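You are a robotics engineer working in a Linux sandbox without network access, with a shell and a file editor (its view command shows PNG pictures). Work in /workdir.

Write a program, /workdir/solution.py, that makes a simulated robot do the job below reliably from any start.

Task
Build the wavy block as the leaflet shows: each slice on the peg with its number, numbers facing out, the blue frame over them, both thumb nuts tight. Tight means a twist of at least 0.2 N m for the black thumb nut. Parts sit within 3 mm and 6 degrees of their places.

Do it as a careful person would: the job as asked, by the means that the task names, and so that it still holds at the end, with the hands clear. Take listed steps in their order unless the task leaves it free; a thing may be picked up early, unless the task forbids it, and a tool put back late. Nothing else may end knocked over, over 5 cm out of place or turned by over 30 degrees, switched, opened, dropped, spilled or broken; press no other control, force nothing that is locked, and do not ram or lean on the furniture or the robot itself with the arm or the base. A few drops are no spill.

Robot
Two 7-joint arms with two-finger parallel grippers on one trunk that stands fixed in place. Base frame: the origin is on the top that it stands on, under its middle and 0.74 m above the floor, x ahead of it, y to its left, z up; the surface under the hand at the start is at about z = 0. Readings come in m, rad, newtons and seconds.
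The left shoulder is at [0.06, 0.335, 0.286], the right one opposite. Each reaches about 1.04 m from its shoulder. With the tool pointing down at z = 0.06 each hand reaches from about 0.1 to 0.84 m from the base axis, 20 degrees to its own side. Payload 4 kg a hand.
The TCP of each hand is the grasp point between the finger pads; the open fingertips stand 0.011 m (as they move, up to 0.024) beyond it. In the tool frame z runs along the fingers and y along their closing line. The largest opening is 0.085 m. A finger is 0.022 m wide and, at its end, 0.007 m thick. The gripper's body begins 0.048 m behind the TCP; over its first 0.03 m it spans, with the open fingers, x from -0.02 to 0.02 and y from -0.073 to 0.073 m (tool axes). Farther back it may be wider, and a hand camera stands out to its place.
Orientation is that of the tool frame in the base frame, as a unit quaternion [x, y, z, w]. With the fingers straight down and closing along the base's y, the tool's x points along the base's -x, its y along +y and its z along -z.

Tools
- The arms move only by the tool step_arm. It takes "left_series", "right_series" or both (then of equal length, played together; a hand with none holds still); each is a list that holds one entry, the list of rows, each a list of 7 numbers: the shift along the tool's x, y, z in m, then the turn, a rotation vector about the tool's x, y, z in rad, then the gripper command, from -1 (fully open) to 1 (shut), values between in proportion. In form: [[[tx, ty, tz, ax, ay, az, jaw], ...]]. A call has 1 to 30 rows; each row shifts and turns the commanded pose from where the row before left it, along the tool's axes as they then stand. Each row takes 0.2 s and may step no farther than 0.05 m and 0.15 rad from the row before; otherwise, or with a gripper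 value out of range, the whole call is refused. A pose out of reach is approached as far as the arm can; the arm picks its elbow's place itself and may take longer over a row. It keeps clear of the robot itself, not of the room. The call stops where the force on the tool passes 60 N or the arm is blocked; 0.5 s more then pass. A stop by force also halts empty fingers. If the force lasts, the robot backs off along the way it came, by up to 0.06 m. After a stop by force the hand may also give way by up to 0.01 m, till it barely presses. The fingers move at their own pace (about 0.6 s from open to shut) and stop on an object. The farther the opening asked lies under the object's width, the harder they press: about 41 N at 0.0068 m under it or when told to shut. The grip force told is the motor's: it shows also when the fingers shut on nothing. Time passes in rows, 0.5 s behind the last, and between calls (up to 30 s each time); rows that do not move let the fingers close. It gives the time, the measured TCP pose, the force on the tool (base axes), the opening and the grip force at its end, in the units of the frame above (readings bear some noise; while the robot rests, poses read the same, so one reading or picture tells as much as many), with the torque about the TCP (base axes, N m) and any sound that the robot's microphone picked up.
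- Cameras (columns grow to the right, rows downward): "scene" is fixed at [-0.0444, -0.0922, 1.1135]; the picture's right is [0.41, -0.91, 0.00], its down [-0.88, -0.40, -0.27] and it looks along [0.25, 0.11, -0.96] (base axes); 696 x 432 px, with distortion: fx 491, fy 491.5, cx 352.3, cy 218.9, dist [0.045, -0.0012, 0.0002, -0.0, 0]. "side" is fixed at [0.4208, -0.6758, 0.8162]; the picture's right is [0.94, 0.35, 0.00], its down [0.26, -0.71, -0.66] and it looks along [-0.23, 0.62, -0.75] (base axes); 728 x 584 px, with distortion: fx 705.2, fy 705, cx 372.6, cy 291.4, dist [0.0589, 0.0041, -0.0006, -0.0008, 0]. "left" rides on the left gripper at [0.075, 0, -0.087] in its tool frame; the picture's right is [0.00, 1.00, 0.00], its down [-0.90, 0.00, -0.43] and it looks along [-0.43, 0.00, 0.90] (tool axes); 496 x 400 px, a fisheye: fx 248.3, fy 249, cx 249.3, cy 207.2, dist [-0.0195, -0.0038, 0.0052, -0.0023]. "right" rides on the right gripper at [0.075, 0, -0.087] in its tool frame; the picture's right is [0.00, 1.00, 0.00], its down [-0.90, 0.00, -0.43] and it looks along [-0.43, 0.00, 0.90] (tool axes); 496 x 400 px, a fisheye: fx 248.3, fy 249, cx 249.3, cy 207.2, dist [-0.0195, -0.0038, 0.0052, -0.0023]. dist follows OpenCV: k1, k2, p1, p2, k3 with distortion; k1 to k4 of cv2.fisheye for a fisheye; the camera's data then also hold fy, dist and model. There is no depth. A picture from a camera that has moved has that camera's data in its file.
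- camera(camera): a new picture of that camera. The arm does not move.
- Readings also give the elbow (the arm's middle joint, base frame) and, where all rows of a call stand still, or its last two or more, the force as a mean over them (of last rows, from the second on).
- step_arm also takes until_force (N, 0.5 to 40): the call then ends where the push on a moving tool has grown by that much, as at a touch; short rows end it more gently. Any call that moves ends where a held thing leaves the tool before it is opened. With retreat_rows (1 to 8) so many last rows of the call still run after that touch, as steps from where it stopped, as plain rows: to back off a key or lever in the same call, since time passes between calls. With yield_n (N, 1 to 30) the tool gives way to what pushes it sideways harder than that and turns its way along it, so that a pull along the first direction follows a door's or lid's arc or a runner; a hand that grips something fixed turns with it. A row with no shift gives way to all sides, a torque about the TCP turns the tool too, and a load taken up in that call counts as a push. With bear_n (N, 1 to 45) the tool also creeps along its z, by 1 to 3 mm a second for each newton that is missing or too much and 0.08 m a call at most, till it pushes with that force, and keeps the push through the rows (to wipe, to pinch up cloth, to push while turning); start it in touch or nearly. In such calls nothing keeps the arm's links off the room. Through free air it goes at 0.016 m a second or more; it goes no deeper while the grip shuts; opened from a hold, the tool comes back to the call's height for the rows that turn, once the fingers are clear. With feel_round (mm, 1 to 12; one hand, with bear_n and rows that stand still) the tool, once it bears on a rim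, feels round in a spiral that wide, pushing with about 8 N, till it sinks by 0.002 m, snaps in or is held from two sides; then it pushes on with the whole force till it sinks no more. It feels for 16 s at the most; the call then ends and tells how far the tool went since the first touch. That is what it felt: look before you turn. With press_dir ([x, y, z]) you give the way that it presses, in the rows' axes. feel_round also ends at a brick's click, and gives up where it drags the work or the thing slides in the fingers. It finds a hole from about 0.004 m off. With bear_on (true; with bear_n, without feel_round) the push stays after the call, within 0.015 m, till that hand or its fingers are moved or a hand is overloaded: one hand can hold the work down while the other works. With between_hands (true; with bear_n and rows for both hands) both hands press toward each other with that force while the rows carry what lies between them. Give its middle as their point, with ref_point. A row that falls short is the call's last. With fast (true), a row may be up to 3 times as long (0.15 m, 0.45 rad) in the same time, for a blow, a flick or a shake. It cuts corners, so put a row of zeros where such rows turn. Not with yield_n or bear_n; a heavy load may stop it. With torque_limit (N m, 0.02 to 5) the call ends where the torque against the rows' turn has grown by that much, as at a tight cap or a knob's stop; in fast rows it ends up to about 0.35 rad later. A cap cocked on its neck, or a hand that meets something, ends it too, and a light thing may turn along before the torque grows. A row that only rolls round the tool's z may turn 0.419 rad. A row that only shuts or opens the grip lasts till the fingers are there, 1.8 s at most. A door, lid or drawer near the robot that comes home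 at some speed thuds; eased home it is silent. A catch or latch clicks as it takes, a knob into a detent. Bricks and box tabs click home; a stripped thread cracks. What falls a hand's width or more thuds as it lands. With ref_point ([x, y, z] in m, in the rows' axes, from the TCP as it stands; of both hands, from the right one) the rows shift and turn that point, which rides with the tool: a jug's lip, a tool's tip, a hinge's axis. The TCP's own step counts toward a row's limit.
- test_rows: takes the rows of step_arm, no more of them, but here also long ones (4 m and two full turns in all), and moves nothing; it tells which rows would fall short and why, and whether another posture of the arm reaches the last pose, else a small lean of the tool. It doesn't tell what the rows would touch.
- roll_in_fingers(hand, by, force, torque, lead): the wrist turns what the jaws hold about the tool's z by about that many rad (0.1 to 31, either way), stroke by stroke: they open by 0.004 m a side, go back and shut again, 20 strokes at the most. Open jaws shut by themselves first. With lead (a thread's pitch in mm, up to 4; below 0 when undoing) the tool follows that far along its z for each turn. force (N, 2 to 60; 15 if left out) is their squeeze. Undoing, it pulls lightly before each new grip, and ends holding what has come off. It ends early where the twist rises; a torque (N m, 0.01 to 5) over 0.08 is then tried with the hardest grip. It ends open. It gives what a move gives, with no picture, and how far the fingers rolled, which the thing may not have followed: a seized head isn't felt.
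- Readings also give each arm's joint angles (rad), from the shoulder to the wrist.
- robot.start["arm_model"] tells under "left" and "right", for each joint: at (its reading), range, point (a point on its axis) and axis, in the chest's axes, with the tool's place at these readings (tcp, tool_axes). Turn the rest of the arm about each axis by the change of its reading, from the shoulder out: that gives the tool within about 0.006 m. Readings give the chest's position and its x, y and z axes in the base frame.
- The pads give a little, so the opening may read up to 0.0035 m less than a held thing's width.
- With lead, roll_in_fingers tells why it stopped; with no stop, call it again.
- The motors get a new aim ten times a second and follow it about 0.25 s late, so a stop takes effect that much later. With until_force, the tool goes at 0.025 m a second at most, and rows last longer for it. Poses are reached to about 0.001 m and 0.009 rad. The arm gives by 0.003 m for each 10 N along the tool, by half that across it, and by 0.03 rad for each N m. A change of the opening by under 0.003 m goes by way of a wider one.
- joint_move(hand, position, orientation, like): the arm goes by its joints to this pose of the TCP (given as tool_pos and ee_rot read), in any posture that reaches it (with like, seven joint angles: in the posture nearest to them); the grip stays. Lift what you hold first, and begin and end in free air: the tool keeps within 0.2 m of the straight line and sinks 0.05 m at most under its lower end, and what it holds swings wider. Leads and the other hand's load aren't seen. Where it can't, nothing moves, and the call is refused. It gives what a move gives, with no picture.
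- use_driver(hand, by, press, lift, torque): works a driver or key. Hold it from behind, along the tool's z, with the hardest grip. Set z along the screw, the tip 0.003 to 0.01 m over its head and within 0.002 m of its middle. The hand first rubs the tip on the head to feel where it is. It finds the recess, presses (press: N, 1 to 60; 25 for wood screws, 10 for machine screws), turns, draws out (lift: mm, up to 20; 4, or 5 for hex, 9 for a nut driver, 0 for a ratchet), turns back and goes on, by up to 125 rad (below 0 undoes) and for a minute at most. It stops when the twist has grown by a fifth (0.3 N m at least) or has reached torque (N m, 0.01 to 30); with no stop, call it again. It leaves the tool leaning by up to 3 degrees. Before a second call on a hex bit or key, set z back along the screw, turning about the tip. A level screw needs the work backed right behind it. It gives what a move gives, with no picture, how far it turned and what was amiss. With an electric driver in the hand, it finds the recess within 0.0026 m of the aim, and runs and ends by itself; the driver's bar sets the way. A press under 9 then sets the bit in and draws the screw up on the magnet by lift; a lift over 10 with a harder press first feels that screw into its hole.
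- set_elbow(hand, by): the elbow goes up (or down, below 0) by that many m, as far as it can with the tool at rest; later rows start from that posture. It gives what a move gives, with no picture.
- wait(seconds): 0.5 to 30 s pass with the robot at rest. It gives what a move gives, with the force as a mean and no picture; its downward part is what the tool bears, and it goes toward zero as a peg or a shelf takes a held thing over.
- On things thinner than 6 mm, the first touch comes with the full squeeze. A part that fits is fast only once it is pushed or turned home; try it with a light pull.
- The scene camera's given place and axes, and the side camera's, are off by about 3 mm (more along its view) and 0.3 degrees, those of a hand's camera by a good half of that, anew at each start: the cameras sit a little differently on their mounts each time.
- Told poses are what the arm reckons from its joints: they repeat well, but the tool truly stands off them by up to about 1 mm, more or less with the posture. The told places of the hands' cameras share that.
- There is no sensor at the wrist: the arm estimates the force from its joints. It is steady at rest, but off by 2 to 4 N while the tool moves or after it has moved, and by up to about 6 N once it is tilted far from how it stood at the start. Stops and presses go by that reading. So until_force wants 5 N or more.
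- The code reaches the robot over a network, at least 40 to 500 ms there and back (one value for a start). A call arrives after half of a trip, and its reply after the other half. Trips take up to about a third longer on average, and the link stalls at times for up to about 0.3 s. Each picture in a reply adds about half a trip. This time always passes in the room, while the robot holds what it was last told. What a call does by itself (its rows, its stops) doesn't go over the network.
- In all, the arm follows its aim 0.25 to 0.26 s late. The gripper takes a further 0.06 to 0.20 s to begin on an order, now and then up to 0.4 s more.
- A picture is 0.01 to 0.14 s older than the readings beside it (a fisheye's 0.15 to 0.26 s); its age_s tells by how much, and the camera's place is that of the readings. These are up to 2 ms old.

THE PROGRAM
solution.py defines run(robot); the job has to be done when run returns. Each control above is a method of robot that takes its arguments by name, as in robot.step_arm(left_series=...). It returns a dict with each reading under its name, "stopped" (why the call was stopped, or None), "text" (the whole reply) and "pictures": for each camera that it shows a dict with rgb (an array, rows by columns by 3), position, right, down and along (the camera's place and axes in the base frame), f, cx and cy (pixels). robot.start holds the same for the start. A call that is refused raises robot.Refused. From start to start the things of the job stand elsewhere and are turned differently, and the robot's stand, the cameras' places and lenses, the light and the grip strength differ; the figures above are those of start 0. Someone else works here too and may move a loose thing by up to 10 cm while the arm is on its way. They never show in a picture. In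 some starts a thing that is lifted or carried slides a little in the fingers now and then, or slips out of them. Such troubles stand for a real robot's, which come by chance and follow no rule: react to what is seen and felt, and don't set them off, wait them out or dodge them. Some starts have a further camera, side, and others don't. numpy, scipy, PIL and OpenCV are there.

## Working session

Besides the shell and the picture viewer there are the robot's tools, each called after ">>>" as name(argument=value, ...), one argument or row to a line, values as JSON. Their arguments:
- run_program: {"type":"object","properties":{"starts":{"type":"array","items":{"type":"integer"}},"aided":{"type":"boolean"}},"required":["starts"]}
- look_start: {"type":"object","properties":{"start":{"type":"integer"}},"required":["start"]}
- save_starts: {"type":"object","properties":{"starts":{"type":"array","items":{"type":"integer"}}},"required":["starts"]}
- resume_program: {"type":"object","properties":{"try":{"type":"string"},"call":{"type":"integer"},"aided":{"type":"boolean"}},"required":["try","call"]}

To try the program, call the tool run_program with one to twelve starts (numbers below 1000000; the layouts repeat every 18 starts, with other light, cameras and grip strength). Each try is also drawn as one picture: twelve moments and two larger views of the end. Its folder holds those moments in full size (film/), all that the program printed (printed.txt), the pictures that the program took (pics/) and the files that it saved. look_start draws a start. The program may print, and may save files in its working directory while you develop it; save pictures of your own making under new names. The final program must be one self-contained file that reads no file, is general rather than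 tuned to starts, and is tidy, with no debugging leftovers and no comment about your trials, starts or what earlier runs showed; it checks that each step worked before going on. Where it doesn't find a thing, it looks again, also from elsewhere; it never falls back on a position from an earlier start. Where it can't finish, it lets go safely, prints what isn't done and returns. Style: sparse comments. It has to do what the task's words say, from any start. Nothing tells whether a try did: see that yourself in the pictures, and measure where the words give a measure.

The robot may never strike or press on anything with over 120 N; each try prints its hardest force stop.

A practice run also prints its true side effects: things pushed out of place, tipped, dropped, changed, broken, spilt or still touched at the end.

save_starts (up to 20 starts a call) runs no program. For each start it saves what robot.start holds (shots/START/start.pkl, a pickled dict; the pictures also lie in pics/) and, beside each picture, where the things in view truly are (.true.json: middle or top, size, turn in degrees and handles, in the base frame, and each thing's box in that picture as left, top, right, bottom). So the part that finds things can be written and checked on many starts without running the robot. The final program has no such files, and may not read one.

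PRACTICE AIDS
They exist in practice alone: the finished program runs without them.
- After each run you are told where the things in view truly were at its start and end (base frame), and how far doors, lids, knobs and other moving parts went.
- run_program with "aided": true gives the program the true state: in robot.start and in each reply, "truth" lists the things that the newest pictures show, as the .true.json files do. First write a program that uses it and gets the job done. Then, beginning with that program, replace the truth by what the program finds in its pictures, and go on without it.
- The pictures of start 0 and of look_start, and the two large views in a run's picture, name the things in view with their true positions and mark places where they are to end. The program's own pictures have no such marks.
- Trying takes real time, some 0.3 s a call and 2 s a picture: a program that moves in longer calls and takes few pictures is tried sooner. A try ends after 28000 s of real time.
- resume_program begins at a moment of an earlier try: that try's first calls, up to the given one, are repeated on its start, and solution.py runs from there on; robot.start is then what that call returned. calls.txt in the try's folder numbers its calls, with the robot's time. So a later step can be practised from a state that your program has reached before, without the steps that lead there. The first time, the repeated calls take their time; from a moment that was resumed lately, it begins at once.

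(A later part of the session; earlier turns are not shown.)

```bash
cd /workdir; cat src/e_find.py src/f_scene.py src/f_tumbled.py
```

```text
# ---------------------------------------------------------------- finding a part in a picture

class Search:
    """Compares the outline that a shape would have with the area of its colour in one picture."""

    def __init__(self, picture, colour, others):
        self.picture, self.others = picture, others
        self.area = picture.open_area(others)
        self.layers = np.dstack([picture.colours[colour] * self.area, self.area])

    def scores(self, shape, T, margin, alike=True):
        """For rows of poses: how well the colour fills the outline and ends there, and the share of it in view."""
        points, a, b = (rows[shape.outer] for rows in (shape.points, shape.face_a, shape.face_b))
        step = margin * (a + b) * np.resize([0.5, 1.3, 0.9], len(points))[:, None]
        R, place = T[:, :3, :3], T[:, None, :3, 3]
        eyes = (self.picture.eye - place) @ R
        if alike:
            eyes = eyes.mean(0, keepdims=True)
        rim = (((eyes - points) * a).sum(-1) > 0) != (((eyes - points) * b).sum(-1) > 0)
        if alike:
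            rim &= ~behind_boxes(eyes[0, 0], points + 0.2 * step, shape.boxes, 0.0, beyond=True)
        inner, outer = (self.picture.sample(self.layers, (points + k * step) @ R.swapaxes(1, 2) + place) for k in (-1, 1))
        both = rim * inner[..., 1] * outer[..., 1]
        filled = inner[..., 0].sum(1) / (0.8 * inner[..., 1].sum(1) + 0.2 * len(points))
        ends = (both * (inner[..., 0] - outer[..., 0])).sum(1) / (0.7 * both.sum(1) + 0.3 * rim.sum(1) + 1e-6)
        return (filled + ends) / 2, inner[..., 1].mean(1)

    def seeds(self, height, spacing, radius, bounds):
        rows, columns = np.nonzero(self.layers[::2, ::2, 0] > 0.5)
        points = self.picture.on_level(2 * np.c_[columns, rows], height)[:, :2]
        points = np.unique(np.round(points[within(points, bounds)] / spacing), axis=0)
        points = np.c_[points * spacing, np.full(len(points), height)]
        around = self.picture.sample(self.layers, points[:, None] + radius * spin(Z, np.arange(12) * np.pi / 6) @ X)
        return points[(around[..., 1] - around[..., 0]).sum(1) > 2.5]

    def guesses(self, shape, rest, yaws, bounds):
        """Rough poses, with their scores, of the shape resting in the given way."""
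        anchor = apply(rest, shape.anchor)
        seeds = self.seeds(anchor[2], 1.5 * shape.margin, shape.radius + 0.01, bounds)
        turns = np.array([flat(0, 0, yaw) @ pose(-anchor) @ rest for yaw in yaws])
        T = np.tile(turns, (len(seeds), 1, 1))
        T[:, :3, 3] += np.repeat(seeds, len(turns), axis=0)
        parts = [self.scores(shape, T[i:i + 2000], shape.margin, False)[0] for i in range(0, len(T), 2000)]
        return T, np.concatenate([*parts, []])

    def score(self, shape, T):
        margin = np.clip(1.5 * self.picture.pixel_size(T[:3, 3]), 0.0015, shape.margin)
        return [value[0] for value in self.scores(shape, T[None], margin)]

    def bare(self, shape, T):
        """The share of bare table where the shape would stand."""
        points = apply(T, shape.balls[:, :3])
        seen = self.picture.sample(self.area, points)
        return (self.picture.sample(self.picture.colours["table"], points) * seen).sum() / (seen.sum() + 1)

    def stands_free(self, shape, T, ground):
        """The share of the ground's colour in a band round the shape's outline."""
        outside = self.picture.cover(np.ones_like(self.area), apply(T, box_rim(shape.hull)))
        away = cv2.distanceTransform(outside, cv2.DIST_L2, 3)
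        band = (away > 1.5) & (away < 2.5 + 0.008 / self.picture.pixel_size(T[:3, 3]))
        seen = band & (self.area > 0)
        return ground[seen].sum() / (0.8 * seen.sum() + 0.2 * band.sum() + 1e-6)


def polish(shape, T, searches, play):
    """Shifts and turns the shape, each way in proportion to the play, until its outline fits the pictures best."""
    finest = np.clip(1.5 * min(s.picture.pixel_size(T[:3, 3]) for s in searches), 0.0015, shape.margin)
    middle, centre, random = apply(T, shape.middle), np.zeros(6), np.random.default_rng(0)
    spread = 1.3 * shape.margin * np.repeat([1, 1.3 / shape.radius], 3) * play

    def moved(moves):
        tries = np.tile(np.eye(4), (len(moves), 1, 1))
        tries[:, :3, :3] = turn(moves[:, 3:])
        tries[:, :3, 3] = middle + moves[:, :3] - tries[:, :3, :3] @ middle
        return tries @ T

    for width in np.linspace(shape.margin, finest, 3 + np.count_nonzero(play)):
        moves = centre + spread * random.normal(size=(100, 6))
        tries = moved(moves)
        best = moves[np.argsort(sum(s.scores(shape, tries, width)[0] for s in searches))[-10:]]
        centre, spread = best.mean(0), 0.35 * spread + 0.8 * best.std(0)
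    return moved(centre[None])[0]


def patch(picture, image, T, half, step):
    """The picture as it lies on the square of the given size round the origin of T's xy plane."""
    line = np.arange(-half, half + step / 2, step)
    uv = picture.project(apply(T, line[:, None, None] * X + line[:, None] * Y)).astype(np.float32)
    return line, cv2.remap(image, uv[..., 0], uv[..., 1], cv2.INTER_LINEAR, borderMode=cv2.BORDER_REPLICATE)


def find_hole(picture, T, reach):
    """Where the nut's hole lies in the plane of its top, as a shift from T, and how clearly it shows."""
    shade = np.log(picture.rgb.astype(np.float32).mean(2) + 5)
    line, image = patch(picture, shade, T @ pose(Z * NUT_HEIGHT * MM), max(reach) + 0.006, 0.0002)
    radius = 0.2 * np.hypot(*np.mgrid[-30:31, -30:31])
    hole, top = radius < NUT_HOLE - 0.2, (radius > NUT_HOLE + 0.4) & (radius < 6)
    contrast = cv2.filter2D(image, -1, (top / top.sum() - hole / hole.sum()).astype(np.float32))
    contrast[(np.abs(line)[:, None] > reach[0]) | (np.abs(line) > reach[1])] = -1
    i, j = np.unravel_index(contrast.argmax(), contrast.shape)
    return np.array([line[i], line[j], 0]), contrast[i, j]


def boss_shows(picture, T):
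    """Whether the face of the nut that is turned up has the bright ring that belongs underneath."""
    line, image = patch(picture, np.log(picture.rgb.astype(np.float32).mean(2) + 5),
                        pose(apply(T, NUT.middle) + Z * NUT.middle[2]), 0.012, 0.0004)
    radius = np.hypot(line[:, None], line) / MM
    ring, disc = np.abs(radius - 5.3) < 1.2, np.abs(radius - 10) < 1.2
    return np.median(image[ring]) - np.median(image[disc]) > 0.25


def red_line_match(picture, shape, T):
    uv = picture.project(apply(T, np.r_[shape.red_line, shape.roof])).astype(np.float32)
    red = cv2.remap(picture.colours["red"], uv[None, :, 0], uv[None, :, 1], cv2.INTER_LINEAR)[0]
    return ramp(red[:len(shape.red_line)].mean() - np.median(red[len(shape.red_line):]), 0, 0.3)
# ---------------------------------------------------------------- what stands where

def steps(count, span=2 * np.pi):
    return np.arange(count) * span / count


WANTED = {"plate": 1, "leaflet": 1, "frame": 1, "nut": 2, "slice": 8}
FIXED = ("plate", "leaflet")
# For each kind: the shapes to look for, each with the way that it stands and the turns to try.
SOUGHT = {"plate": [(PLATE, pose(Z * PLATE_TOP * MM), steps(18, np.pi))],
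          "leaflet": [(LEAFLET, LEAFLET_LEAN, -np.pi / 2 + 0.08 * np.arange(-8, 9))],
          "frame": [(FRAME, np.eye(4), steps(72))],
          "slice": [(SLICES[number], np.eye(4), steps(12, np.pi)) for number in (2, 7, 5)],
          "nut": [(NUT, np.eye(4), [0])]}

CELL, CELLS = 0.02, 160


def cell(points):
    return tuple(np.moveaxis(np.clip(np.round(points[..., :2] / CELL).astype(int) + CELLS // 2, 0, CELLS - 1), -1, 0))


class Thing:
    def __init__(self, kind, shape, T):
        self.kind, self.shape, self.T = kind, shape, T
        self.blur = np.inf
        self.hand = self.grip = self.hold = self.home = self.number = None
        self.votes = np.zeros((len(SLICES), 2))

    @property
    def middle(self):
        return apply(self.T, self.shape.middle)

    @property
    def loose(self):
        return self.kind not in FIXED and self.hand is None and self.home is None

    @property
    def astray(self):
        return self.loose and not (upright(self.T) and self.T[2, 3] < 0.004)


class Scene:
    def __init__(self):
        self.things = []
        self.table = np.array([(0.0, -0.3), (0.4, 0.3)])
        self.bare = np.zeros((CELLS, CELLS), bool)
        self.fallen, self.last_seen, self.vacated = [], None, []

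    def of(self, kind):
        return [thing for thing in self.things if thing.kind == kind]

    def others(self, *skip):
        return [(thing.shape, thing.T) for thing in self.things if thing not in skip]

    def missing(self):
        return [kind for kind, count in WANTED.items() if len(self.of(kind)) < count]

    def review(self, picture, focus=None):
        """Follows the known things in a new picture and drops those that are gone."""
        self.measure_table(picture)
        for thing in sorted(self.things, key=lambda t: np.linalg.norm(t.middle - picture.eye)):
            if thing.hand is None and thing.home is None:
                self.follow(thing, picture, thing is focus)

    def see(self, picture, focus=None):
        self.review(picture, focus)
        for kind in SOUGHT:
            if kind not in FIXED or len(self.of(kind)) < WANTED[kind]:
                self.discover(kind, picture)
        self.number_slices()

    def measure_table(self, picture):
        green = (picture.colours["table"] > 0.5) & (picture.rgb[..., 1] > 50) & (picture.past_robot > 0)
        rows, columns = np.nonzero(cv2.erode(green.astype(np.uint8), np.ones((7, 7)))[::4, ::4])
        points = picture.on_level(4 * np.c_[columns, rows], 0)
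        points = points[np.linalg.norm(points - picture.eye, axis=1) < 2.5 * picture.eye[2], :2]
        if len(points) > 200:
            low, high = np.percentile(points, [0.1, 99.9], axis=0)
            self.table = np.array([np.minimum(low, self.table[0]), np.maximum(high, self.table[1])])
            self.bare[cell(points)] = True

    def bare_near(self, points):
        """Whether the points lie over table that has been seen, or over a small gap in it."""
        return ndimage.binary_closing(self.bare, np.ones((7, 7)))[cell(points)].all()

    def examine(self, thing, search):
        """The best pose near the known one, with its support; for a slice also a score for each number and direction."""
        picture, choices = search.picture, np.full(thing.votes.shape, -1.0)
        shapes = {0: thing.shape} if thing.kind != "slice" else {n - 1: SLICES[n] for n in self.open_numbers()}
        results = {}
        for i, shape in shapes.items():
            rough = polish(shape, thing.T, [search], (1, 1, 0, 0, 0, shape is not NUT))
            for flipped in range(2 if thing.kind in ("slice", "plate") else 1):
                T, edges, _ = fit(shape, rough @ HALF_TURN if flipped else rough, [picture], spread_for(shape, rough),
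                                  (4, 2.5, 1.5), search.others)
                outline = search.score(shape, T)[0]
                choices[i, flipped] = edges + 0.5 * outline
                if thing.kind == "slice":
                    choices[i, flipped] += 0.5 * red_line_match(picture, shape, T)
                    T = T @ HALF_TURN if flipped else T
                results[i, flipped] = shape, T, edges, outline
        return *results[np.unravel_index(choices.argmax(), choices.shape)], choices - choices.max()

    def update(self, thing, picture, shape, T, share, choices):
        blur = picture.pixel_size(T[:3, 3]) / share
        if choices is not None:
            thing.votes += choices * min((0.0015 / blur) ** 2, 4)
        if blur < 1.3 * thing.blur or gap(thing.T, T)[0] > 0.004 + 3 * blur:
            thing.shape, thing.T, thing.blur = shape, T, blur

    def follow(self, thing, picture, focus):
        search = Search(picture, thing.shape.colour, self.others(thing))
        outline, share = search.score(thing.shape, thing.T)
        blur = picture.pixel_size(thing.T[:3, 3]) / max(share, 0.01)
        if focus:
            thing.blur, share = np.inf, max(share, 0.5)
        elif thing.astray or share < 0.5 or outline > 0.7 and blur > 1.3 * thing.blur:
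            return
        elif thing.kind in FIXED and blur > 0.9 * thing.blur:
            return
        shape, choices = thing.shape, None
        T, edges, _ = fit(shape, thing.T, [picture], spread_for(shape, thing.T), (4, 2.5, 1.5), search.others)
        outline = 1.0 if thing.astray else search.score(shape, T)[0]
        if not thing.astray and (edges < 0.7 or thing.kind == "slice" and self.doubt(thing) > 0):
            closer = self.examine(thing, search)
            if closer[2] > edges - 0.1:
                shape, T, edges, outline, choices = closer
        if focus and shape is NUT and upright(T):
            edges += 0.1 * (find_hole(picture, T, (0.002, 0.002))[1] > 0.3)
            T = upside_down(T) if boss_shows(picture, T) else T
        if edges > least_support(thing.kind) and outline > 0.3 or edges > 0.6:
            self.update(thing, picture, shape, T, share, choices)
        elif thing.loose and (blur < 0.6 * thing.blur and share > 0.8 or focus
                              or share > 0.6 and shape is not NUT and search.bare(thing.shape, thing.T) > 0.6):
            self.forget(thing)
            self.vacated.append(thing)

    def forget(self, thing):
        self.things.remove(thing)
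        self.last_seen = thing.middle

    def discover(self, kind, picture):
        """Adds the things of a kind that stand on the table; what was taken for a nut may turn out to be part of one."""
        unsure = [t for t in self.of("nut") if kind != "nut" and t.loose and t.blur > 0.001]
        search = Search(picture, SOUGHT[kind][0][0].colour, self.others(*unsure))
        guesses = []
        for shape, rest, yaws in SOUGHT[kind]:
            T, scores = search.guesses(shape, rest, yaws, self.table + [[0.01], [-0.01]])
            guesses += [(scores[i], shape, T[i]) for i in np.argsort(-scores)[:600] if scores[i] > 0.55]
        tried = []
        for _, shape, T in sorted(guesses, key=lambda guess: -guess[0]):
            thing = Thing(kind, shape, T)
            if len(tried) > 16 or kind in FIXED and len(self.of(kind)) == WANTED[kind]:
                break
            if any(np.linalg.norm(thing.middle - place) < 5 * shape.margin for place in tried):
                continue
            if search.scores(shape, T[None], shape.margin)[0][0] < 0.5:
                continue
            tried.append(thing.middle)
            shape, thing.T, edges, outline, choices = self.examine(thing, search)
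            share, free = search.score(shape, thing.T)[1], search.stands_free(shape, thing.T, picture.colours["table"])
            plain = share > 0.4 if kind in FIXED else share > 0.52 and free > 0.72
            plain &= edges > least_support(kind) + 0.1 and outline > 0.55
            if plain and self.has_room(thing, unsure) and not self.phantom(thing, picture):
                self.update(thing, picture, shape, thing.T, share, choices)
                self.things.append(thing)
                self.things = [t for t in self.things if t not in unsure or box_distance(t.middle, thing.T, shape.hull) > 0.01]
                search = Search(picture, shape.colour, self.others(*unsure))

    def phantom(self, thing, picture):
        """Whether a thing seen from afar stands where closer looks have found none."""
        alike = [t for t in self.vacated if t.kind == thing.kind and np.linalg.norm(t.middle - thing.middle) < 0.02]
        return len(alike) > 1 and picture.pixel_size(thing.middle) > 0.0012

    def has_room(self, thing, skip=()):
        points = apply(thing.T, thing.shape.balls[:, :3])
        low = points[points[:, 2] < 0.07]
        if ((low[:, :2] < self.table[0]) | (low[:, :2] > self.table[1] + 0.02)).any() or stand_distance(points).min() < 0:
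            return False
        return all(box_distance(points, T, shape.boxes).min() > 0 for shape, T in self.others(thing, *skip))

    # Which slice is which

    def open_numbers(self):
        return [n for n in SLICES if not any(t.number == n and not t.loose for t in self.of("slice"))] or list(SLICES)

    def doubt(self, thing):
        """Above zero while a slice's number or direction is not yet certain."""
        votes = np.sort(thing.votes[np.array(self.open_numbers()) - 1], axis=None)
        return 0.6 - (votes[-1] - votes[-2])

    def number_slices(self):
        slices, numbers = [t for t in self.of("slice") if t.loose], np.array(self.open_numbers())
        if not slices:
            return
        cost = np.array([t.votes.max() - t.votes.max(1)[numbers - 1] + 30 * t.blur for t in slices])
        for thing in slices:
            thing.number = None
        for i, j in zip(*linear_sum_assignment(cost)):
            thing = slices[i]
            thing.number, thing.shape = int(numbers[j]), SLICES[numbers[j]]
            if thing.votes[thing.number - 1].argmax():
                thing.T, thing.votes = thing.T @ HALF_TURN, thing.votes[:, ::-1].copy()


def spread_for(shape, T):
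    return ON_TABLE * (1, 1, 1, 1, 1, 0.001 if shape is NUT and level(T) else 1)


def least_support(kind):
    return 0.25 if kind == "nut" else 0.48


def upside_down(T):
    return T @ pose(Z * NUT_HEIGHT * MM, turn(Y * np.pi))
# ---------------------------------------------------------------- things that have fallen

# For each kind: its colour, the kinds that could be taken for it or hide it, and its ways to rest, as turns in degrees.
FALLEN = {"slice": ("wood", ("slice", "leaflet"), [(0, 0, 0), (0, 90, 0), (100, 0, 0), (180, 0, 0)]),
          "frame": ("blue", ("slice", "leaflet"), [(0, 0, 0), (0, 8, 0), (20, 0, 0), (45, 0, 0)]),
          "nut": ("other", ("slice", "leaflet", "plate", "nut"), [(0, 0, 0), (0, 180, 0), (0, 90, 0), (0, 42, 0)])}
TUMBLE = np.array([1.3, 1.3, 2, 1, 1, 1])
LEVELS = np.array([0, PLATE_TOP, PLATE_TOP + FOOT + FRAME_HEIGHT]) * MM


def resting(shape, axes):
    """The shape turned to the given axes and standing on the table at the origin."""
    return pose(-Z * (shape.points @ axes[2]).min(), axes)


class Hunt:
    """Finds a thing of one kind and one of the given shapes, however it lies and whatever it lies on."""

    def __init__(self, scene, kind, shapes):
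        self.scene, self.kind, self.shapes = scene, kind, shapes
        self.colour, self.masked, turns = FALLEN[kind]
        self.rests = turn(np.radians(turns))

    def search(self, picture):
        masks = [(t.shape, t.T) for t in self.scene.things if t.kind in self.masked]
        return Search(picture, self.colour, masks + [(LABELS, self.scene.of("plate")[0].T)])

    def guesses(self, search, bounds):
        """Scores, shapes and rough poses, the best first."""
        found = []
        for shape, axes in itertools.product(self.shapes, self.rests):
            yaws = steps(1 if shape is NUT and level(pose(axes=axes)) else 48 if shape is FRAME else 24)
            T, scores = search.guesses(shape, resting(shape, axes), yaws, bounds)
            found += [(scores[i], shape, T[i]) for i in np.argsort(-scores)[:150] if scores[i] > 0.5]
        return sorted(found, key=lambda guess: -guess[0])

    def nuts_on_plate(self, picture, bounds):
        """A nut's colour does not stand out from the plate and what is on it, but its hole does."""
        found, others = [], self.scene.others()
        grid = itertools.product(np.arange(-10, 11) * 0.015, np.arange(-3.5, 4) * 0.015, LEVELS[1:] - LEVELS[1])
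        roofs = [apply(t.T, t.shape.roof[::2]) for t in self.scene.of("slice") if t.home is not None]
        for T in map(pose, np.concatenate([apply(self.scene.of("plate")[0].T, list(grid)), *roofs])):
            hole = apply(T, [Z * NUT_HEIGHT * MM])
            if within(hole, bounds) and picture.pixel_size(hole) < 0.0013 and picture.shows(hole, others):
                shift, contrast = find_hole(picture, T, (0.008, 0.008))
                T = T @ pose(shift)
                disc = picture.sample(picture.colours["dull"], apply(T, 0.01 * (Z + spin(Z, steps(12)) @ X)))
                if contrast > 0.3 and disc.mean() > 0.85 and self.scene.has_room(Thing("nut", NUT, T)):
                    found.append(upside_down(T) if boss_shows(picture, T) else T)
        return found

    def clues(self, picture):
        """Places worth a closer look, with their merits."""
        search, others, bounds = self.search(picture), self.scene.others(), self.scene.table
        ground, tried, found = 1 - picture.colours[self.colour], [], []
        for _, shape, T in self.guesses(search, bounds):
            place = apply(T, shape.middle)
            if len(tried) < 12 and all(np.linalg.norm(place - other) > 0.025 for other in tried):
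                if search.stands_free(shape, T, ground) > 0.6:
                    tried.append(place)
                    T = polish(shape, T, [search], TUMBLE)
                    T, edges, _ = fit(shape, T, [picture], ANYHOW, (4, 2.5, 1.5), others)
                    outline, share = search.score(shape, T)
                    merit = (edges + outline + search.stands_free(shape, T, ground)) / 3
                    if share > 0.4 and self.scene.bare_near(apply(T, shape.middle)):
                        found.append((merit, apply(T, shape.middle)))
        for T in self.nuts_on_plate(picture, bounds) if self.kind == "nut" else []:
            T, edges, _ = fit(NUT, T, [picture], spread_for(NUT, T), (2, 1.5), others)
            found.append((0.25 + edges, apply(T, NUT.middle)))
        return [clue for clue in found if clue[0] > 0.6]

    def locate(self, pictures, place):
        """The thing that close pictures show near the place, if there is one."""
        searches, bounds = [self.search(p) for p in pictures], place[:2] + [[-0.04], [0.04]]
        rough = []
        for search in searches:
            starts = []
            for _, shape, T in self.guesses(search, bounds):
                if len(starts) < 5 and all(other is not shape or gap(T, known)[1] > 0.5 for other, known in starts):
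                    starts.append((shape, T))
            rough += [(shape, polish(shape, T, searches, TUMBLE)) for shape, T in starts]
            rough += [(NUT, T) for T in self.nuts_on_plate(search.picture, bounds)] if self.kind == "nut" else []
        rough += [(shape, T @ HALF_TURN) for shape, T in rough if self.kind == "slice"]
        best, found = 0.4, None
        for shape, T in rough:
            T, edges, merit = self.settle(shape, T, pictures)
            merit += 0.5 * np.mean([search.score(shape, T)[0] for search in searches])
            if self.kind == "slice":
                merit += 0.1 * max(red_line_match(picture, shape, T) for picture in pictures)
            thing = Thing(self.kind, shape, T)
            if merit > best and edges > (0.5 if shape is NUT else 0.6) and self.scene.has_room(thing):
                best, found = merit, thing
                found.blur = pictures[0].pixel_size(thing.middle)
        return found

    def settle(self, shape, T, pictures):
        """Fits the shape freely, and again as resting on a level, which is preferred: pose, support and merit."""
        others = self.scene.others()
        free, free_edges, _ = fit(shape, T, pictures, ANYHOW, others=others)
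        up, middle = free[2, :3], apply(free, shape.middle)
        if shape is NUT:
            free = free @ flat(0, 0, np.arctan2(up[1], up[0]))
            up = free[2, :3]
        way = max((X, -X, Z, -Z), key=lambda way: way @ up)
        T = resting(shape, free[:3, :3] @ turn(np.cross(way, up) / np.sinc(np.arccos(min(way @ up, 1)) / np.pi)))
        shift = middle - apply(T, shape.middle)
        T = pose((*shift[:2], LEVELS[np.abs(LEVELS - shift[2]).argmin()])) @ T
        if shape is NUT and level(T):
            T = flat(*middle[:2], 0, apply(T, NUT.middle)[2] - NUT.middle[2])
            T = upside_down(T) if np.mean([boss_shows(p, T) for p in pictures]) > 0.5 else T
        T, edges, _ = fit(shape, T, pictures, spread_for(shape, T), (3, 2, 1.5), others)
        doubt = 0.25 if shape is NUT else 0.1
        return (T, edges, edges) if edges > free_edges - doubt else (free, free_edges, free_edges - doubt)
```

```bash
cd /workdir; cat src/g_rig.py src/h_plan.py
```

```text
# ---------------------------------------------------------------- moving without touching

class Trouble(Exception):
    """A step did not go as planned."""


class Refusal(Trouble):
    """The robot would not take a command."""


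class Hopeless(Exception):
    """There is no use in trying again."""


TIME_ALLOWED = 3000
SELF_MARGIN, TRAVEL_MARGIN, TRAVEL_FLOOR = 0.006, 0.012, 0.063
PARKED = [(0.1, 1.7), (-0.3, 1.9), (0.35, 1.3), (-0.6, 1.9)]
POSTURES = [(swivel, flip) for flip in (False, True) for swivel in (0.0, 0.45, -0.45, 0.9, -0.9)]


class Rig:
    """The robot, with what is known of the room around it."""

    def __init__(self, robot, scene):
        self.robot, self.scene, self.state = robot, scene, dict(robot.start)
        chest = np.array(self.state["chest position"], float)
        self.arms = {h: Arm(self.state["arm_model"][h], chest) for h in HANDS}
        self.aim = {h: self.tool(h) for h in HANDS}
        self.opening = dict.fromkeys(HANDS, WIDEST)
        self.mount = {camera: np.eye(4) for camera in ("scene", *HANDS)}
        self.random = np.random.default_rng(0)
        self.deadline = self.state["time_s"] + TIME_ALLOWED

    def joints(self, hand):
        return np.array(self.state[hand + "_joint angles"], float)

    def tool(self, hand):
        return pose(self.state[hand + "_tool_pos"], Rotation.from_quat(self.state[hand + "_ee_rot"]).as_matrix())

    def width(self, hand):
        return float(np.clip(self.state[hand + "_gripper_width"], 0, WIDEST))

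    def force(self, hand):
        return np.array(self.state[hand + "_ft_force"], float)

    def held(self, hand):
        return next((t for t in self.scene.things if t.hand == hand), None)

    def body(self, hand):
        centres, radii = self.arms[hand].balls(self.joints(hand), self.width(hand))
        return np.c_[centres[0], radii]

    # Clearance and postures

    def room_distance(self, points, skip=(), floor=0.0):
        low, high = self.scene.table + [(-0.2, -0.2), (0.0, 0.2)]
        distance = np.minimum(points[..., 2] - floor, np.minimum(points[..., :2] - low, high - points[..., :2]).min(-1))
        for thing in self.scene.things:
            if thing.hand is None and thing not in skip:
                shape = thing.shape
                rough = box_distance(points, thing.T, np.array([[shape.low, shape.high]]))
                for reach, boxes in ((0.04, shape.hull), (0.012, shape.skin)):
                    near = rough < reach
                    if near.any():
                        rough[near] = box_distance(points[near], thing.T, boxes)
                distance = np.minimum(distance, rough)
        return distance

    def clearance(self, hand, q, opening, load=None, skip=(), floor=0.0, other=True):
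        centres, radii = self.arms[hand].balls(q, opening, load)
        points, size = centres[:, UPPER_BALLS:], radii[UPPER_BALLS:]
        distance = np.minimum(self.room_distance(points, skip, floor), stand_distance(points) - SELF_MARGIN) - size
        own = ball_distance(centres[:, ARM_BALLS:], centres[:, :UPPER_BALLS], radii[:UPPER_BALLS]) - radii[ARM_BALLS:]
        mast = rod_distance(centres[:, :UPPER_BALLS], *ROBOT_RODS[1]) - radii[:UPPER_BALLS]
        least = np.min([distance.min(1), own.min(1), mast.min(1)], axis=0)
        if other:
            body = self.body(other_hand(hand))
            least = np.minimum(least, (ball_distance(centres, body[:, :3], body[:, 3]) - radii).min(1) - 0.015)
        return least

    def load(self, hand):
        thing = self.held(hand)
        return None if thing is None else np.c_[apply(thing.grip, thing.shape.balls[:, :3]), thing.shape.balls[:, 3]]

    def posture(self, hand, poses, openings, skip=(), margin=0.001, near=None):
        """The best joint angles for the first of these poses from which the rest follow in a straight move.

        Returns the angles and their cost, which is infinite where there are none."""
        arm, count = self.arms[hand], len(poses)
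        swivel, flip = np.repeat(POSTURES, count, axis=0).T
        q, slack = arm.inverse(np.tile(poses, (len(POSTURES), 1, 1)), swivel, flip > 0)
        q, slack = q.reshape(-1, count, 7), slack.reshape(-1, count).min(1)
        good = (slack > 0.08) & (np.abs(q[..., 5]).min(1) > 0.15) & (np.ptp(q, axis=1).max(1) < 1.0)
        if not good.any():
            return None, np.inf
        q, slack = q[good], slack[good]
        room = np.min([self.clearance(hand, q.reshape(-1, 7), opening, skip=skip, other=False).reshape(-1, count)
                       for opening in openings], axis=(0, 2))
        start = self.joints(hand) if near is None else near
        cost = 0.15 * np.abs(q[:, 0] - start).max(1) + 0.6 * np.abs(q[:, 0, 2]) + 0.5 * (q[:, 0, 5] < 0)
        cost += 5 * np.maximum(0.25 - slack, 0) + 60 * np.maximum(0.012 - room, 0) + np.where(room > margin, 0, np.inf)
        return q[cost.argmin(), 0], cost.min()

    def parking(self, hand, work):
        """Postures, the best first, in which this arm leaves room for the other one to go through the given ones."""
        busy = self.arms[other_hand(hand)]
        path = np.concatenate([np.linspace(a, b, 5) for a, b in zip([self.joints(other_hand(hand)), *work], work)])
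        centres, sizes = busy.balls(path[2:], WIDEST)
        now, side = self.joints(hand), 1 if hand == "left" else -1
        stops = np.array([(side * bearing, lean, 0, bend, 0, np.pi - lean - bend, 0)
                          for bearing in np.arange(-0.3, 2.2, 0.3) for lean, bend in PARKED]) * self.arms[hand].signs
        stops[:, 6] = now[6]
        stops = np.r_[[now], stops[self.clearance(hand, stops, self.width(hand), floor=0.15) > 0.03]]
        own, radii = self.arms[hand].balls(stops, self.width(hand))
        room = ball_distance(own, centres.reshape(-1, 3), np.tile(sizes, len(centres))) - radii
        cost = 0.15 * np.abs(stops - now).max(1) + 0.1 * (np.arange(len(stops)) > 0)
        cost += 8 * (np.maximum(0.12 - room[:, :ARM_BALLS], 0).sum(1) + 3 * np.maximum(0.12 - room[:, ARM_BALLS:], 0).max(1))
        at_work = busy.balls(work, WIDEST)[0]
        fits = (ball_distance(own, at_work.reshape(-1, 3), np.tile(sizes, len(at_work))) - radii).min(1) > 0.02
        return stops[fits][np.argsort(cost[fits])]

    def route(self, hand, goal):
        arm, start = self.arms[hand], self.joints(hand)
        opening, load = self.width(hand), self.load(hand)
        ends = self.clearance(hand, [start, goal], opening, load, floor=TRAVEL_FLOOR)

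        def free(a, b):
            q = np.linspace(a, b, int(np.abs(a - b).max() / 0.04) + 3)
            margin = np.full(len(q), TRAVEL_MARGIN)
            for end, room in zip((start, goal), ends):
                margin = np.minimum(margin, room - 0.002 + 0.04 * np.abs(q - end).max(1))
            return (self.clearance(hand, q, opening, load, floor=TRAVEL_FLOOR) > margin).all()

        if free(start, goal):
            return [goal]
        tools = arm.forward([start, goal])[0]
        out, back = [], []
        for spread in (0.15, 0.3, 0.5, 0.8):
            stops = start + self.random.uniform(0, 1, (40, 1)) * (goal - start)
            stops += self.random.normal(0, spread, stops.shape)
            for q, T in zip((start, goal), tools):
                lifts = [pose(self.random.normal(0, 0.1 * spread, 3) + Z * 0.25 * spread) @ T for _ in range(6)]
                stops = np.r_[stops, arm.inverse(lifts, q[2], q[5] < 0)[0]]
            stops = stops[arm.slack(stops) > 0.05]
            stops = stops[self.clearance(hand, stops, opening, load, floor=TRAVEL_FLOOR) > 0.025]
            for stop in sorted(stops, key=lambda s: np.linalg.norm(s - start) + np.linalg.norm(s - goal))[:25]:
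                first, second = free(start, stop), free(stop, goal)
                if first and second:
                    return [stop, goal]
                out += [stop] * bool(first)
                back += [stop] * bool(second)
            for a, b in sorted(itertools.product(out, back), key=lambda pair: np.linalg.norm(pair[0] - pair[1]))[:30]:
                if free(a, b):
                    return [a, b, goal]
        raise Trouble(f"no free way for the {hand} hand")

    # Commands

    def call(self, control, **arguments):
        if self.state["time_s"] > self.deadline:
            self.deadline = np.inf
            raise Hopeless("the job takes too long")
        try:
            reply = getattr(self.robot, control)(**arguments)
        except self.robot.Refused as refusal:
            raise Refusal(f"{control} was refused: {refusal}") from None
        self.state.update(reply)
        for thing in self.scene.things:
            if thing.hand and self.width(thing.hand) < thing.hold.width - 0.008:
                hand, thing.T = thing.hand, self.tool(thing.hand) @ thing.grip
                self.scene.forget(thing)
                self.scene.fallen.append(thing.kind)
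                self.aim[hand] = self.tool(hand)
                raise Trouble(f"the {thing.kind} slipped out of the fingers")
        return reply

    def jaw(self, hand):
        return float(1 - 2 * self.opening[hand] / WIDEST)

    def settle(self, hand, aim):
        """Notes where the hand was sent, or where it is if it did not get there; tells whether it did."""
        shift, angle = gap(aim, self.tool(hand))
        arrived = not self.state["stopped"] and shift < 0.006 and angle < 0.05
        self.aim[hand] = aim if arrived else self.tool(hand)
        return arrived

    def rows(self, hand, T, count):
        start = self.aim[hand]
        shift, spin_by = (T[:3, 3] - start[:3, 3]) / count, untwist(inv(start) @ T)[3:] / count
        return [[*((start[:3, :3] @ turn(spin_by * i)).T @ shift).tolist(), *spin_by.tolist(), self.jaw(hand)]
                for i in range(count)]

    def line(self, hand, T, step=0.03, **how):
        shift, angle = gap(self.aim[hand], T)
        count = min(30, int(max(shift / step, angle / 0.12)) + 1)
        self.call("step_arm", **{hand + "_series": [self.rows(hand, T, count)]}, **how)
        return self.settle(hand, T)

    def grip(self, hand, opening):
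        self.opening[hand] = float(np.clip(opening, 0, WIDEST))
        self.call("step_arm", **{hand + "_series": [self.rows(hand, self.aim[hand], 1)]})

    def feel(self, hand):
        """Feels round for the hole and pushes the held thing in."""
        self.call("step_arm", **{hand + "_series": [self.rows(hand, self.aim[hand], 2)]}, bear_n=12, feel_round=3)
        self.aim[hand] = self.tool(hand)

    def twirl(self, hand, axis_point):
        """Turns the hand clockwise about a line along its z, as far as the wrist allows, while it bears down lightly."""
        arm = self.arms[hand]
        count = min(30, int((arm.range[6, 1] - 0.3 - self.joints(hand)[6] * arm.signs[6]) / 0.14))
        rows = [[0, 0, 0, 0, 0, 0.14, self.jaw(hand)]] * max(count, 1)
        self.call("step_arm", **{hand + "_series": [rows]}, bear_n=5, torque_limit=0.3, ref_point=axis_point.tolist())
        self.aim[hand] = self.tool(hand)

    def roll(self, hand, torque, squeeze):
        """Screws on what is between the fingers for a while; tells the twist at which that ended, if it did."""
        stopped = self.call("roll_in_fingers", hand=hand, by=31, force=squeeze, torque=torque, lead=1.0)["stopped"] or ""
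        self.aim[hand], self.opening[hand] = self.tool(hand), self.width(hand)
        slipping = re.search(r"about ([0-9.]+) N m", stopped)
        return float(slipping[1]) if slipping else torque * ("torque" in stopped)

    def swing(self, hand, q):
        """Goes to the posture in one joint move, or in halves where that would stray or is refused."""
        start = self.joints(hand)
        path = self.arms[hand].forward(np.linspace(start, q, 21))[0]
        points, T = path[:, :3, 3], path[-1]
        if (np.linalg.norm(points - np.linspace(points[0], points[-1], 21), axis=1).max() < 0.14
                and points[:, 2].min() > min(points[0, 2], points[-1, 2]) - 0.035):
            try:
                self.call("joint_move", hand=hand, position=T[:3, 3].tolist(), like=q.tolist(),
                          orientation=Rotation.from_matrix(T[:3, :3]).as_quat().tolist())
                if not self.settle(hand, T):
                    raise Trouble(f"the {hand} arm stopped on its way: {self.state['stopped']}")
                return
            except Refusal:
                if np.abs(q - start).max() < 0.3:
                    raise
        self.swing(hand, (start + q) / 2)
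        self.swing(hand, q)

    def travel(self, hand, q):
        if np.abs(q - self.joints(hand)).max() > 0.004:
            for stop in self.route(hand, q):
                self.swing(hand, stop)

    def make_room(self, hand, work):
        """Parks the other arm clear of the given postures of this one."""
        other = other_hand(hand)
        for stop in self.parking(other, work)[:4]:
            try:
                return self.travel(other, stop)
            except Trouble:
                continue
        raise Trouble(f"the {other} arm cannot make room")

    def go(self, hand, q, opening=None):
        self.make_room(hand, [q])
        if opening is not None and abs(opening - self.width(hand)) > 0.003:
            self.grip(hand, opening)
        self.travel(hand, q)

    def try_to_go(self, hand, q):
        try:
            self.go(hand, q, WIDEST)
        except Trouble:
            return False
        return True

    def picture(self, camera):
        return self.read(camera, self.call("camera", camera=camera)["pictures"][camera])

    def read(self, camera, data):
        rods = [np.c_[np.linspace(a, b, 30), np.full(30, radius + 0.002)] for a, b, radius in ROBOT_RODS]
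        bracket = np.c_[np.linspace((-0.09, 0, 0.09), (0.055, 0, 0.09), 8), np.full(8, 0.034)]
        bodies = [self.body(hand) for hand in HANDS]
        for hand, body in zip(HANDS, bodies):
            body[:, 3] += np.where((np.arange(len(body)) < ARM_BALLS) | (hand != camera), 0.014, 0.001)
        picture = Picture(data, np.concatenate([*rods, bracket, *bodies]), camera if camera in HANDS else None)
        picture.T = picture.told @ self.mount[camera]
        for thing in self.scene.things:
            if thing.hand:
                thing.T = (picture.tool if thing.hand == camera else self.tool(thing.hand)) @ thing.grip
        return picture
# ---------------------------------------------------------------- choosing a hand and a grasp

Grasp = collections.namedtuple("Grasp", "name pose width opening cost rest")
Plan = collections.namedtuple("Plan", "thing hand grasp goal final pick place")
HOVER, MOST_LEAN, FINGER_WIDTH = 0.09, np.radians(62), 0.022


def grasp(tip, width, opening, yaw=0.0, lean=0.0, camera=0.0, cost=0.0, rest=np.eye(4)):
    """The fingertips' middle at the tip, closing across the yaw's direction and leaning along it."""
    tool = pose(tip, turn(Z * yaw) @ turn(Y * lean)) @ tool_down(Z * finger_reach(width), camera)
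    return Grasp((width, yaw, lean, camera, *np.round(tip, 2)), tool, width, opening, cost, rest)


def over(tool, height):
    """The tool drawn back as straight upward as it can be without moving along the fingers' closing line."""
    return pose(height * unit(Z - tool[2, 1] * tool[:3, 1])) @ tool


def drawn_back(tool, height=0.07):
    return tool @ pose(Z * height / tool[2, 2])


def fitting_grasps(thing):
    """Grasps with which the thing can be brought to its place on the plate."""
    if thing.kind == "slice":
        return [grasp((0.005, 0, max(0.017, thing.shape.high[2] - 0.039)), 0.052, 0.074)]
    if thing.kind == "frame":
        return [grasp((0.02 * np.cos(yaw), 0, 0.0046), 0.0756, WIDEST, yaw) for yaw in steps(2)]
    return [grasp((0, 0, 0.003), 0.0252, 0.045, yaw) for yaw in steps(12)]


def pinches(thing):
    """Where the thing can be held: the point, the yaw, the width, the opening, how far past the point, a cost."""
    if thing.kind == "nut":
        return [((0, 0, 0.01), yaw, 0.0252, 0.042, 0.007, 0.0) for yaw in steps(6, np.pi)]
    if thing.kind == "frame":
        rails = [((x, y, 0.007), 0, 0.0106, 0.035, 0.004, 0.2 + 8 * abs(x)) for x in (0, 0.04, -0.04) for y in (-0.0325, 0.0325)]
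        return rails + [((x, 0, 0.007), 0, 0.032, 0.055, 0.004, 0.6) for x in (-0.105, 0.105)]
    point = (0, 0, max(thing.shape.high[2] - 0.027, 0.022))
    return [(point, 0, 0.052, 0.074, 0.012, 0.0), (point, np.pi / 2, 0.018, 0.042, 0.007, 0.1)]


def deepest_tip(point, axes, floors, most):
    """How far past the point, and where, the fingertips can go with their corners above the floors."""
    side, back, tips = axes[:, 0], axes[:, 2], []
    for shift in np.arange(-8, 9) * MM:
        start = point + shift * side
        room = [(start @ up - height - FINGER_WIDTH / 2 * abs(side @ up)) / max(back @ up, 1e-6) for up, height in floors]
        depth = min(most, *room)
        tips.append((depth - 0.3 * abs(shift), depth, start - depth * back))
    return max(tips, key=lambda tip: tip[0])[1:]


def carrying_grasps(thing, T):
    """Grasps of the thing at T with which it can be stood on the table, or at least turned a quarter toward that."""
    found = [hold._replace(cost=0.3) for hold in fitting_grasps(thing) if thing.kind != "nut" and T[2, 2] > 0.5]
    for (point, yaw, width, opening, most, cost), lean in itertools.product(pinches(thing), np.radians(np.arange(-150, 151, 15))):
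        axes, quarter = turn(Z * yaw) @ turn(Y * lean), np.sign(lean) * np.pi / 2 * (abs(lean) > MOST_LEAN)
        rest = resting(thing.shape, turn(-quarter * axes[:, 1]))
        leans = np.arccos(np.clip([T[2, :3] @ axes[:, 2], rest[2, :3] @ axes[:, 2]], -1, 1))
        floors = [(up, (thing.shape.points @ up).min() + 0.0015) for up in (T[2, :3], rest[2, :3])]
        over_feet = thing.kind == "slice" and yaw == 0
        if leans.max() > MOST_LEAN or abs(T[2, :3] @ axes[:, 1]) > 0.75 or over_feet and abs(lean) > 1.6:
            continue
        for limit in (most, 0.0)[:1 + (not upright(T))]:
            depth, tip = deepest_tip(np.array(point), axes, floors + [(Z, (FOOT + 2) * MM)] * over_feet, limit)
            price = cost + 0.6 * (leans ** 2).sum() + 5 * bool(quarter) + 40 * (most - depth)
            found += [grasp(tip, width, opening, yaw, lean, camera, price, rest) for camera in steps(2) if depth > -0.003]
    return found


class Planner:
    def __init__(self, rig):
        self.rig, self.scene = rig, rig.scene
        self.failures = collections.Counter()

    def reach(self, hand, thing, T, hold, near=None):
        """The posture over the thing at T from which the hand can come down to the grasp, and its cost."""
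        tool = T @ hold.pose
        poses = [over(tool, height) for height in (HOVER, HOVER / 2, 0)]
        q, cost = self.rig.posture(hand, poses, (hold.width, hold.opening), [thing], near=near)
        if q is not None and not level(tool):
            balls = hand_balls(hold.opening)
            points = apply(tool, balls[:, :3])
            cost += 3 * (not self.scene.bare_near(points[points[:, 2] - balls[:, 3] < TRAVEL_FLOOR + TRAVEL_MARGIN]))
        return q, cost

    def reach_place(self, hand, thing, goal, hold, near=None):
        """Like reach, for a place on the plate, where a nut needs room for the wrist to turn."""
        poses = [raised(goal @ hold.pose, height) for height in (HOVER, HOVER / 2, 0)]
        skip = [t for t in self.scene.things if t is thing or t.home is not None or t.kind == "plate"]
        q, cost = self.rig.posture(hand, poses, (hold.width,), skip, near=near)
        if thing.kind == "nut" and q is not None:
            cost += 0.4 * abs(q[6] * self.rig.arms[hand].signs[6] + 2.3)
        return q, cost

    def goals(self, thing, homes):
        turns = {"slice": 1, "frame": 2, "nut": 12}[thing.kind]
        return [self.scene.of("plate")[0].T @ home @ flat(0, 0, yaw) for home in homes for yaw in steps(turns)]

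    def feasible(self, hand, pick, place):
        return all(len(self.rig.parking(other_hand(hand), [q])) for q in (pick, place))

    def placing(self, hand, thing, homes):
        """The best goal on the plate for the thing's first fitting grasp: cost, posture and tool pose."""
        hold = fitting_grasps(thing)[0]
        options = [(*self.reach_place(hand, thing, goal, hold), goal) for goal in self.goals(thing, homes)]
        q, cost, goal = min(options, key=lambda option: option[1])
        return cost, q, goal @ hold.pose

    def direct(self, thing, T, placings):
        plans = []
        for (hand, (cost, place, tool)), hold in itertools.product(placings.items(), fitting_grasps(thing)):
            if cost < np.inf:
                pick, more = self.reach(hand, thing, T, hold)
                if more < np.inf:
                    more += 2 * self.failures[thing, hand, hold.name]
                    plans.append((cost + more, Plan(thing, hand, hold, tool @ inv(hold.pose), True, pick, place)))
        for cost, plan in sorted(plans, key=lambda option: option[0]):
            if self.feasible(plan.hand, plan.pick, plan.place):
                return cost, plan
        return np.inf, None

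    def picks(self, thing, T, holds):
        """Cost, hand, grasp and posture for each way to take the thing at T, the cheapest first."""
        found = []
        for hand, hold in itertools.product(HANDS, holds):
            pick, cost = self.reach(hand, thing, T, hold)
            found.append((cost + hold.cost + 2 * self.failures[thing, hand, hold.name], hand, hold, pick))
        return sorted(found, key=lambda option: option[0])

    def spots(self, hand, thing, rest):
        """Poses in which the thing rests on bare table with room round it, the handiest first."""
        bare = ndimage.binary_erosion(self.scene.bare, iterations=2)
        poses = np.array([flat(x, y, yaw) for x in np.arange(0.14, 0.56, 0.03) for yaw in steps(8)
                          for y in np.arange(*self.scene.table[:, 1], 0.03)]) @ rest
        points = thing.shape.balls[:, :3] @ poses[:, :3, :3].swapaxes(1, 2) + poses[:, None, :3, 3]
        good = bare[cell(points)].all(1)
        poses, points = poses[good], points[good]
        room = np.minimum(self.rig.room_distance(points, [thing], -1), stand_distance(points)).min(1)
        places = poses[:, :3, 3]
        far = {h: np.linalg.norm((places - arm.shoulder)[:, :2], axis=1) for h, arm in self.rig.arms.items()}
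        cost = np.linalg.norm(places - thing.T[:3, 3], axis=1) + 10 * np.maximum(0.07 - room, 0)
        cost += 4 * (np.maximum(0.3 - np.minimum(*far.values()), 0) + np.maximum(far[hand] - 0.72, 0))
        cost += self.rig.random.uniform(0, 0.1, len(cost))
        return poses[room > 0.025][np.argsort(cost[room > 0.025])]

    def onward(self, thing, spot, placings):
        """The cost of the next step from a spot: to the plate, or to stand the thing up."""
        if upright(spot):
            return self.direct(thing, spot, placings)[0]
        picks = self.picks(thing, spot, [hold for hold in carrying_grasps(thing, spot) if upright(hold.rest)])
        return picks[0][0] if picks else np.inf

    def setting_down(self, hand, thing, hold, placings=None, near=None):
        """The best spot for a thing held like this, and the posture over it."""
        best = np.inf, None, None
        for tried, spot in enumerate(self.spots(hand, thing, hold.rest)[:600]):
            place, cost = self.reach(hand, thing, spot, hold, near)
            if cost + 0.02 * tried < best[0]:
                cost += 0.02 * tried + (self.onward(thing, spot, placings) if placings else 0)
                if cost < best[0] and self.feasible(hand, place, place):
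                    best = cost, spot, place
            if tried > 20 and best[1] is not None:
                break
        return best[1:]

    def aside(self, thing, placings=None, limit=np.inf):
        """A plan that brings the thing to a free spot, if there is one under the limit of cost."""
        for cost, hand, hold, pick in self.picks(thing, thing.T, carrying_grasps(thing, thing.T))[:12]:
            if cost < limit and self.feasible(hand, pick, pick):
                spot, place = self.setting_down(hand, thing, hold, placings, pick)
                if spot is not None:
                    return Plan(thing, hand, hold, spot, False, pick, place)

    def plan(self, thing, homes):
        """Straight to one of the homes on the plate where that can be done, else by way of a free spot."""
        placings = {hand: self.placing(hand, thing, homes) for hand in HANDS}
        cost, plan = (np.inf, None) if thing.astray else self.direct(thing, thing.T, placings)
        return plan if cost < 3.5 else self.aside(thing, placings, cost - 2.5) or plan

    def clearing(self, thing):
        """A plan that takes away a loose neighbour of the thing."""
        points = apply(thing.T, thing.shape.balls[:, :3])
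        near = {t: box_distance(points, t.T, t.shape.hull).min() for t in self.scene.things if t.loose and t is not thing}
        for neighbour in sorted(near, key=near.get):
            plan = near[neighbour] < 0.06 and self.aside(neighbour)
            if plan:
                return plan
        raise Trouble(f"neither hand can get at the {thing.kind}")

    def shifts(self, thing):
        """Clear ways along the table to places where the thing can be taken, the best first."""
        points, options = apply(thing.T, thing.shape.balls[:, :3]), []
        for length, yaw in itertools.product((0.04, 0.07, 0.11), steps(16)):
            shift = length * turn(Z * yaw) @ X
            path = points + np.linspace(0, 1, 7)[:, None, None] * shift
            room = np.minimum(self.rig.room_distance(path, [thing], -1), stand_distance(path)).min(1)
            if room.min() > min(room[0], 0.016) - 0.001 and self.scene.bare_near(path[-1]):
                options.append((length - 3 * min(room[-1], 0.05), shift))
        holds = carrying_grasps(thing, thing.T)
        for _, shift in sorted(options, key=lambda option: option[0]):
            if all(self.picks(thing, pose(part * shift) @ thing.T, holds)[0][0] < np.inf for part in (1, 0.7)):
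                yield shift

    def pull(self, thing):
        """A way to draw the thing out of a tight place under the shut fingertips: hand, posture, touch, shift."""
        top, balls = np.r_[thing.middle[:2], apply(thing.T, thing.shape.points)[:, 2].max()], hand_balls(0)
        for shift, lean in ((shift, lean) for shift in self.shifts(thing) for lean in (0, 0.4, 0.7, 1.0)):
            options = []
            for hand, yaw, camera in itertools.product(HANDS, steps(12), steps(4 if lean else 1)):
                tool = flat(0, 0, yaw) @ pose(axes=turn(Y * lean)) @ tool_down((0, 0, 0), camera)
                tool[:3, 3] = top - finger_reach(0) * tool[:3, 2]
                tool = raised(tool, top[2] - (apply(tool, balls[:, :3])[:, 2] - balls[:, 3]).min())
                path = [drawn_back(tool), tool, pose(shift / 2) @ tool, pose(shift) @ tool, drawn_back(pose(shift) @ tool)]
                q, cost = self.rig.posture(hand, path, (0,), [thing])
                options += [(cost + self.rig.random.uniform(0, 0.3), hand, q, tool)] * bool(cost < np.inf)
            for _, hand, q, tool in sorted(options, key=lambda option: option[0]):
                if self.feasible(hand, q, q):
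                    return hand, q, tool, shift
```

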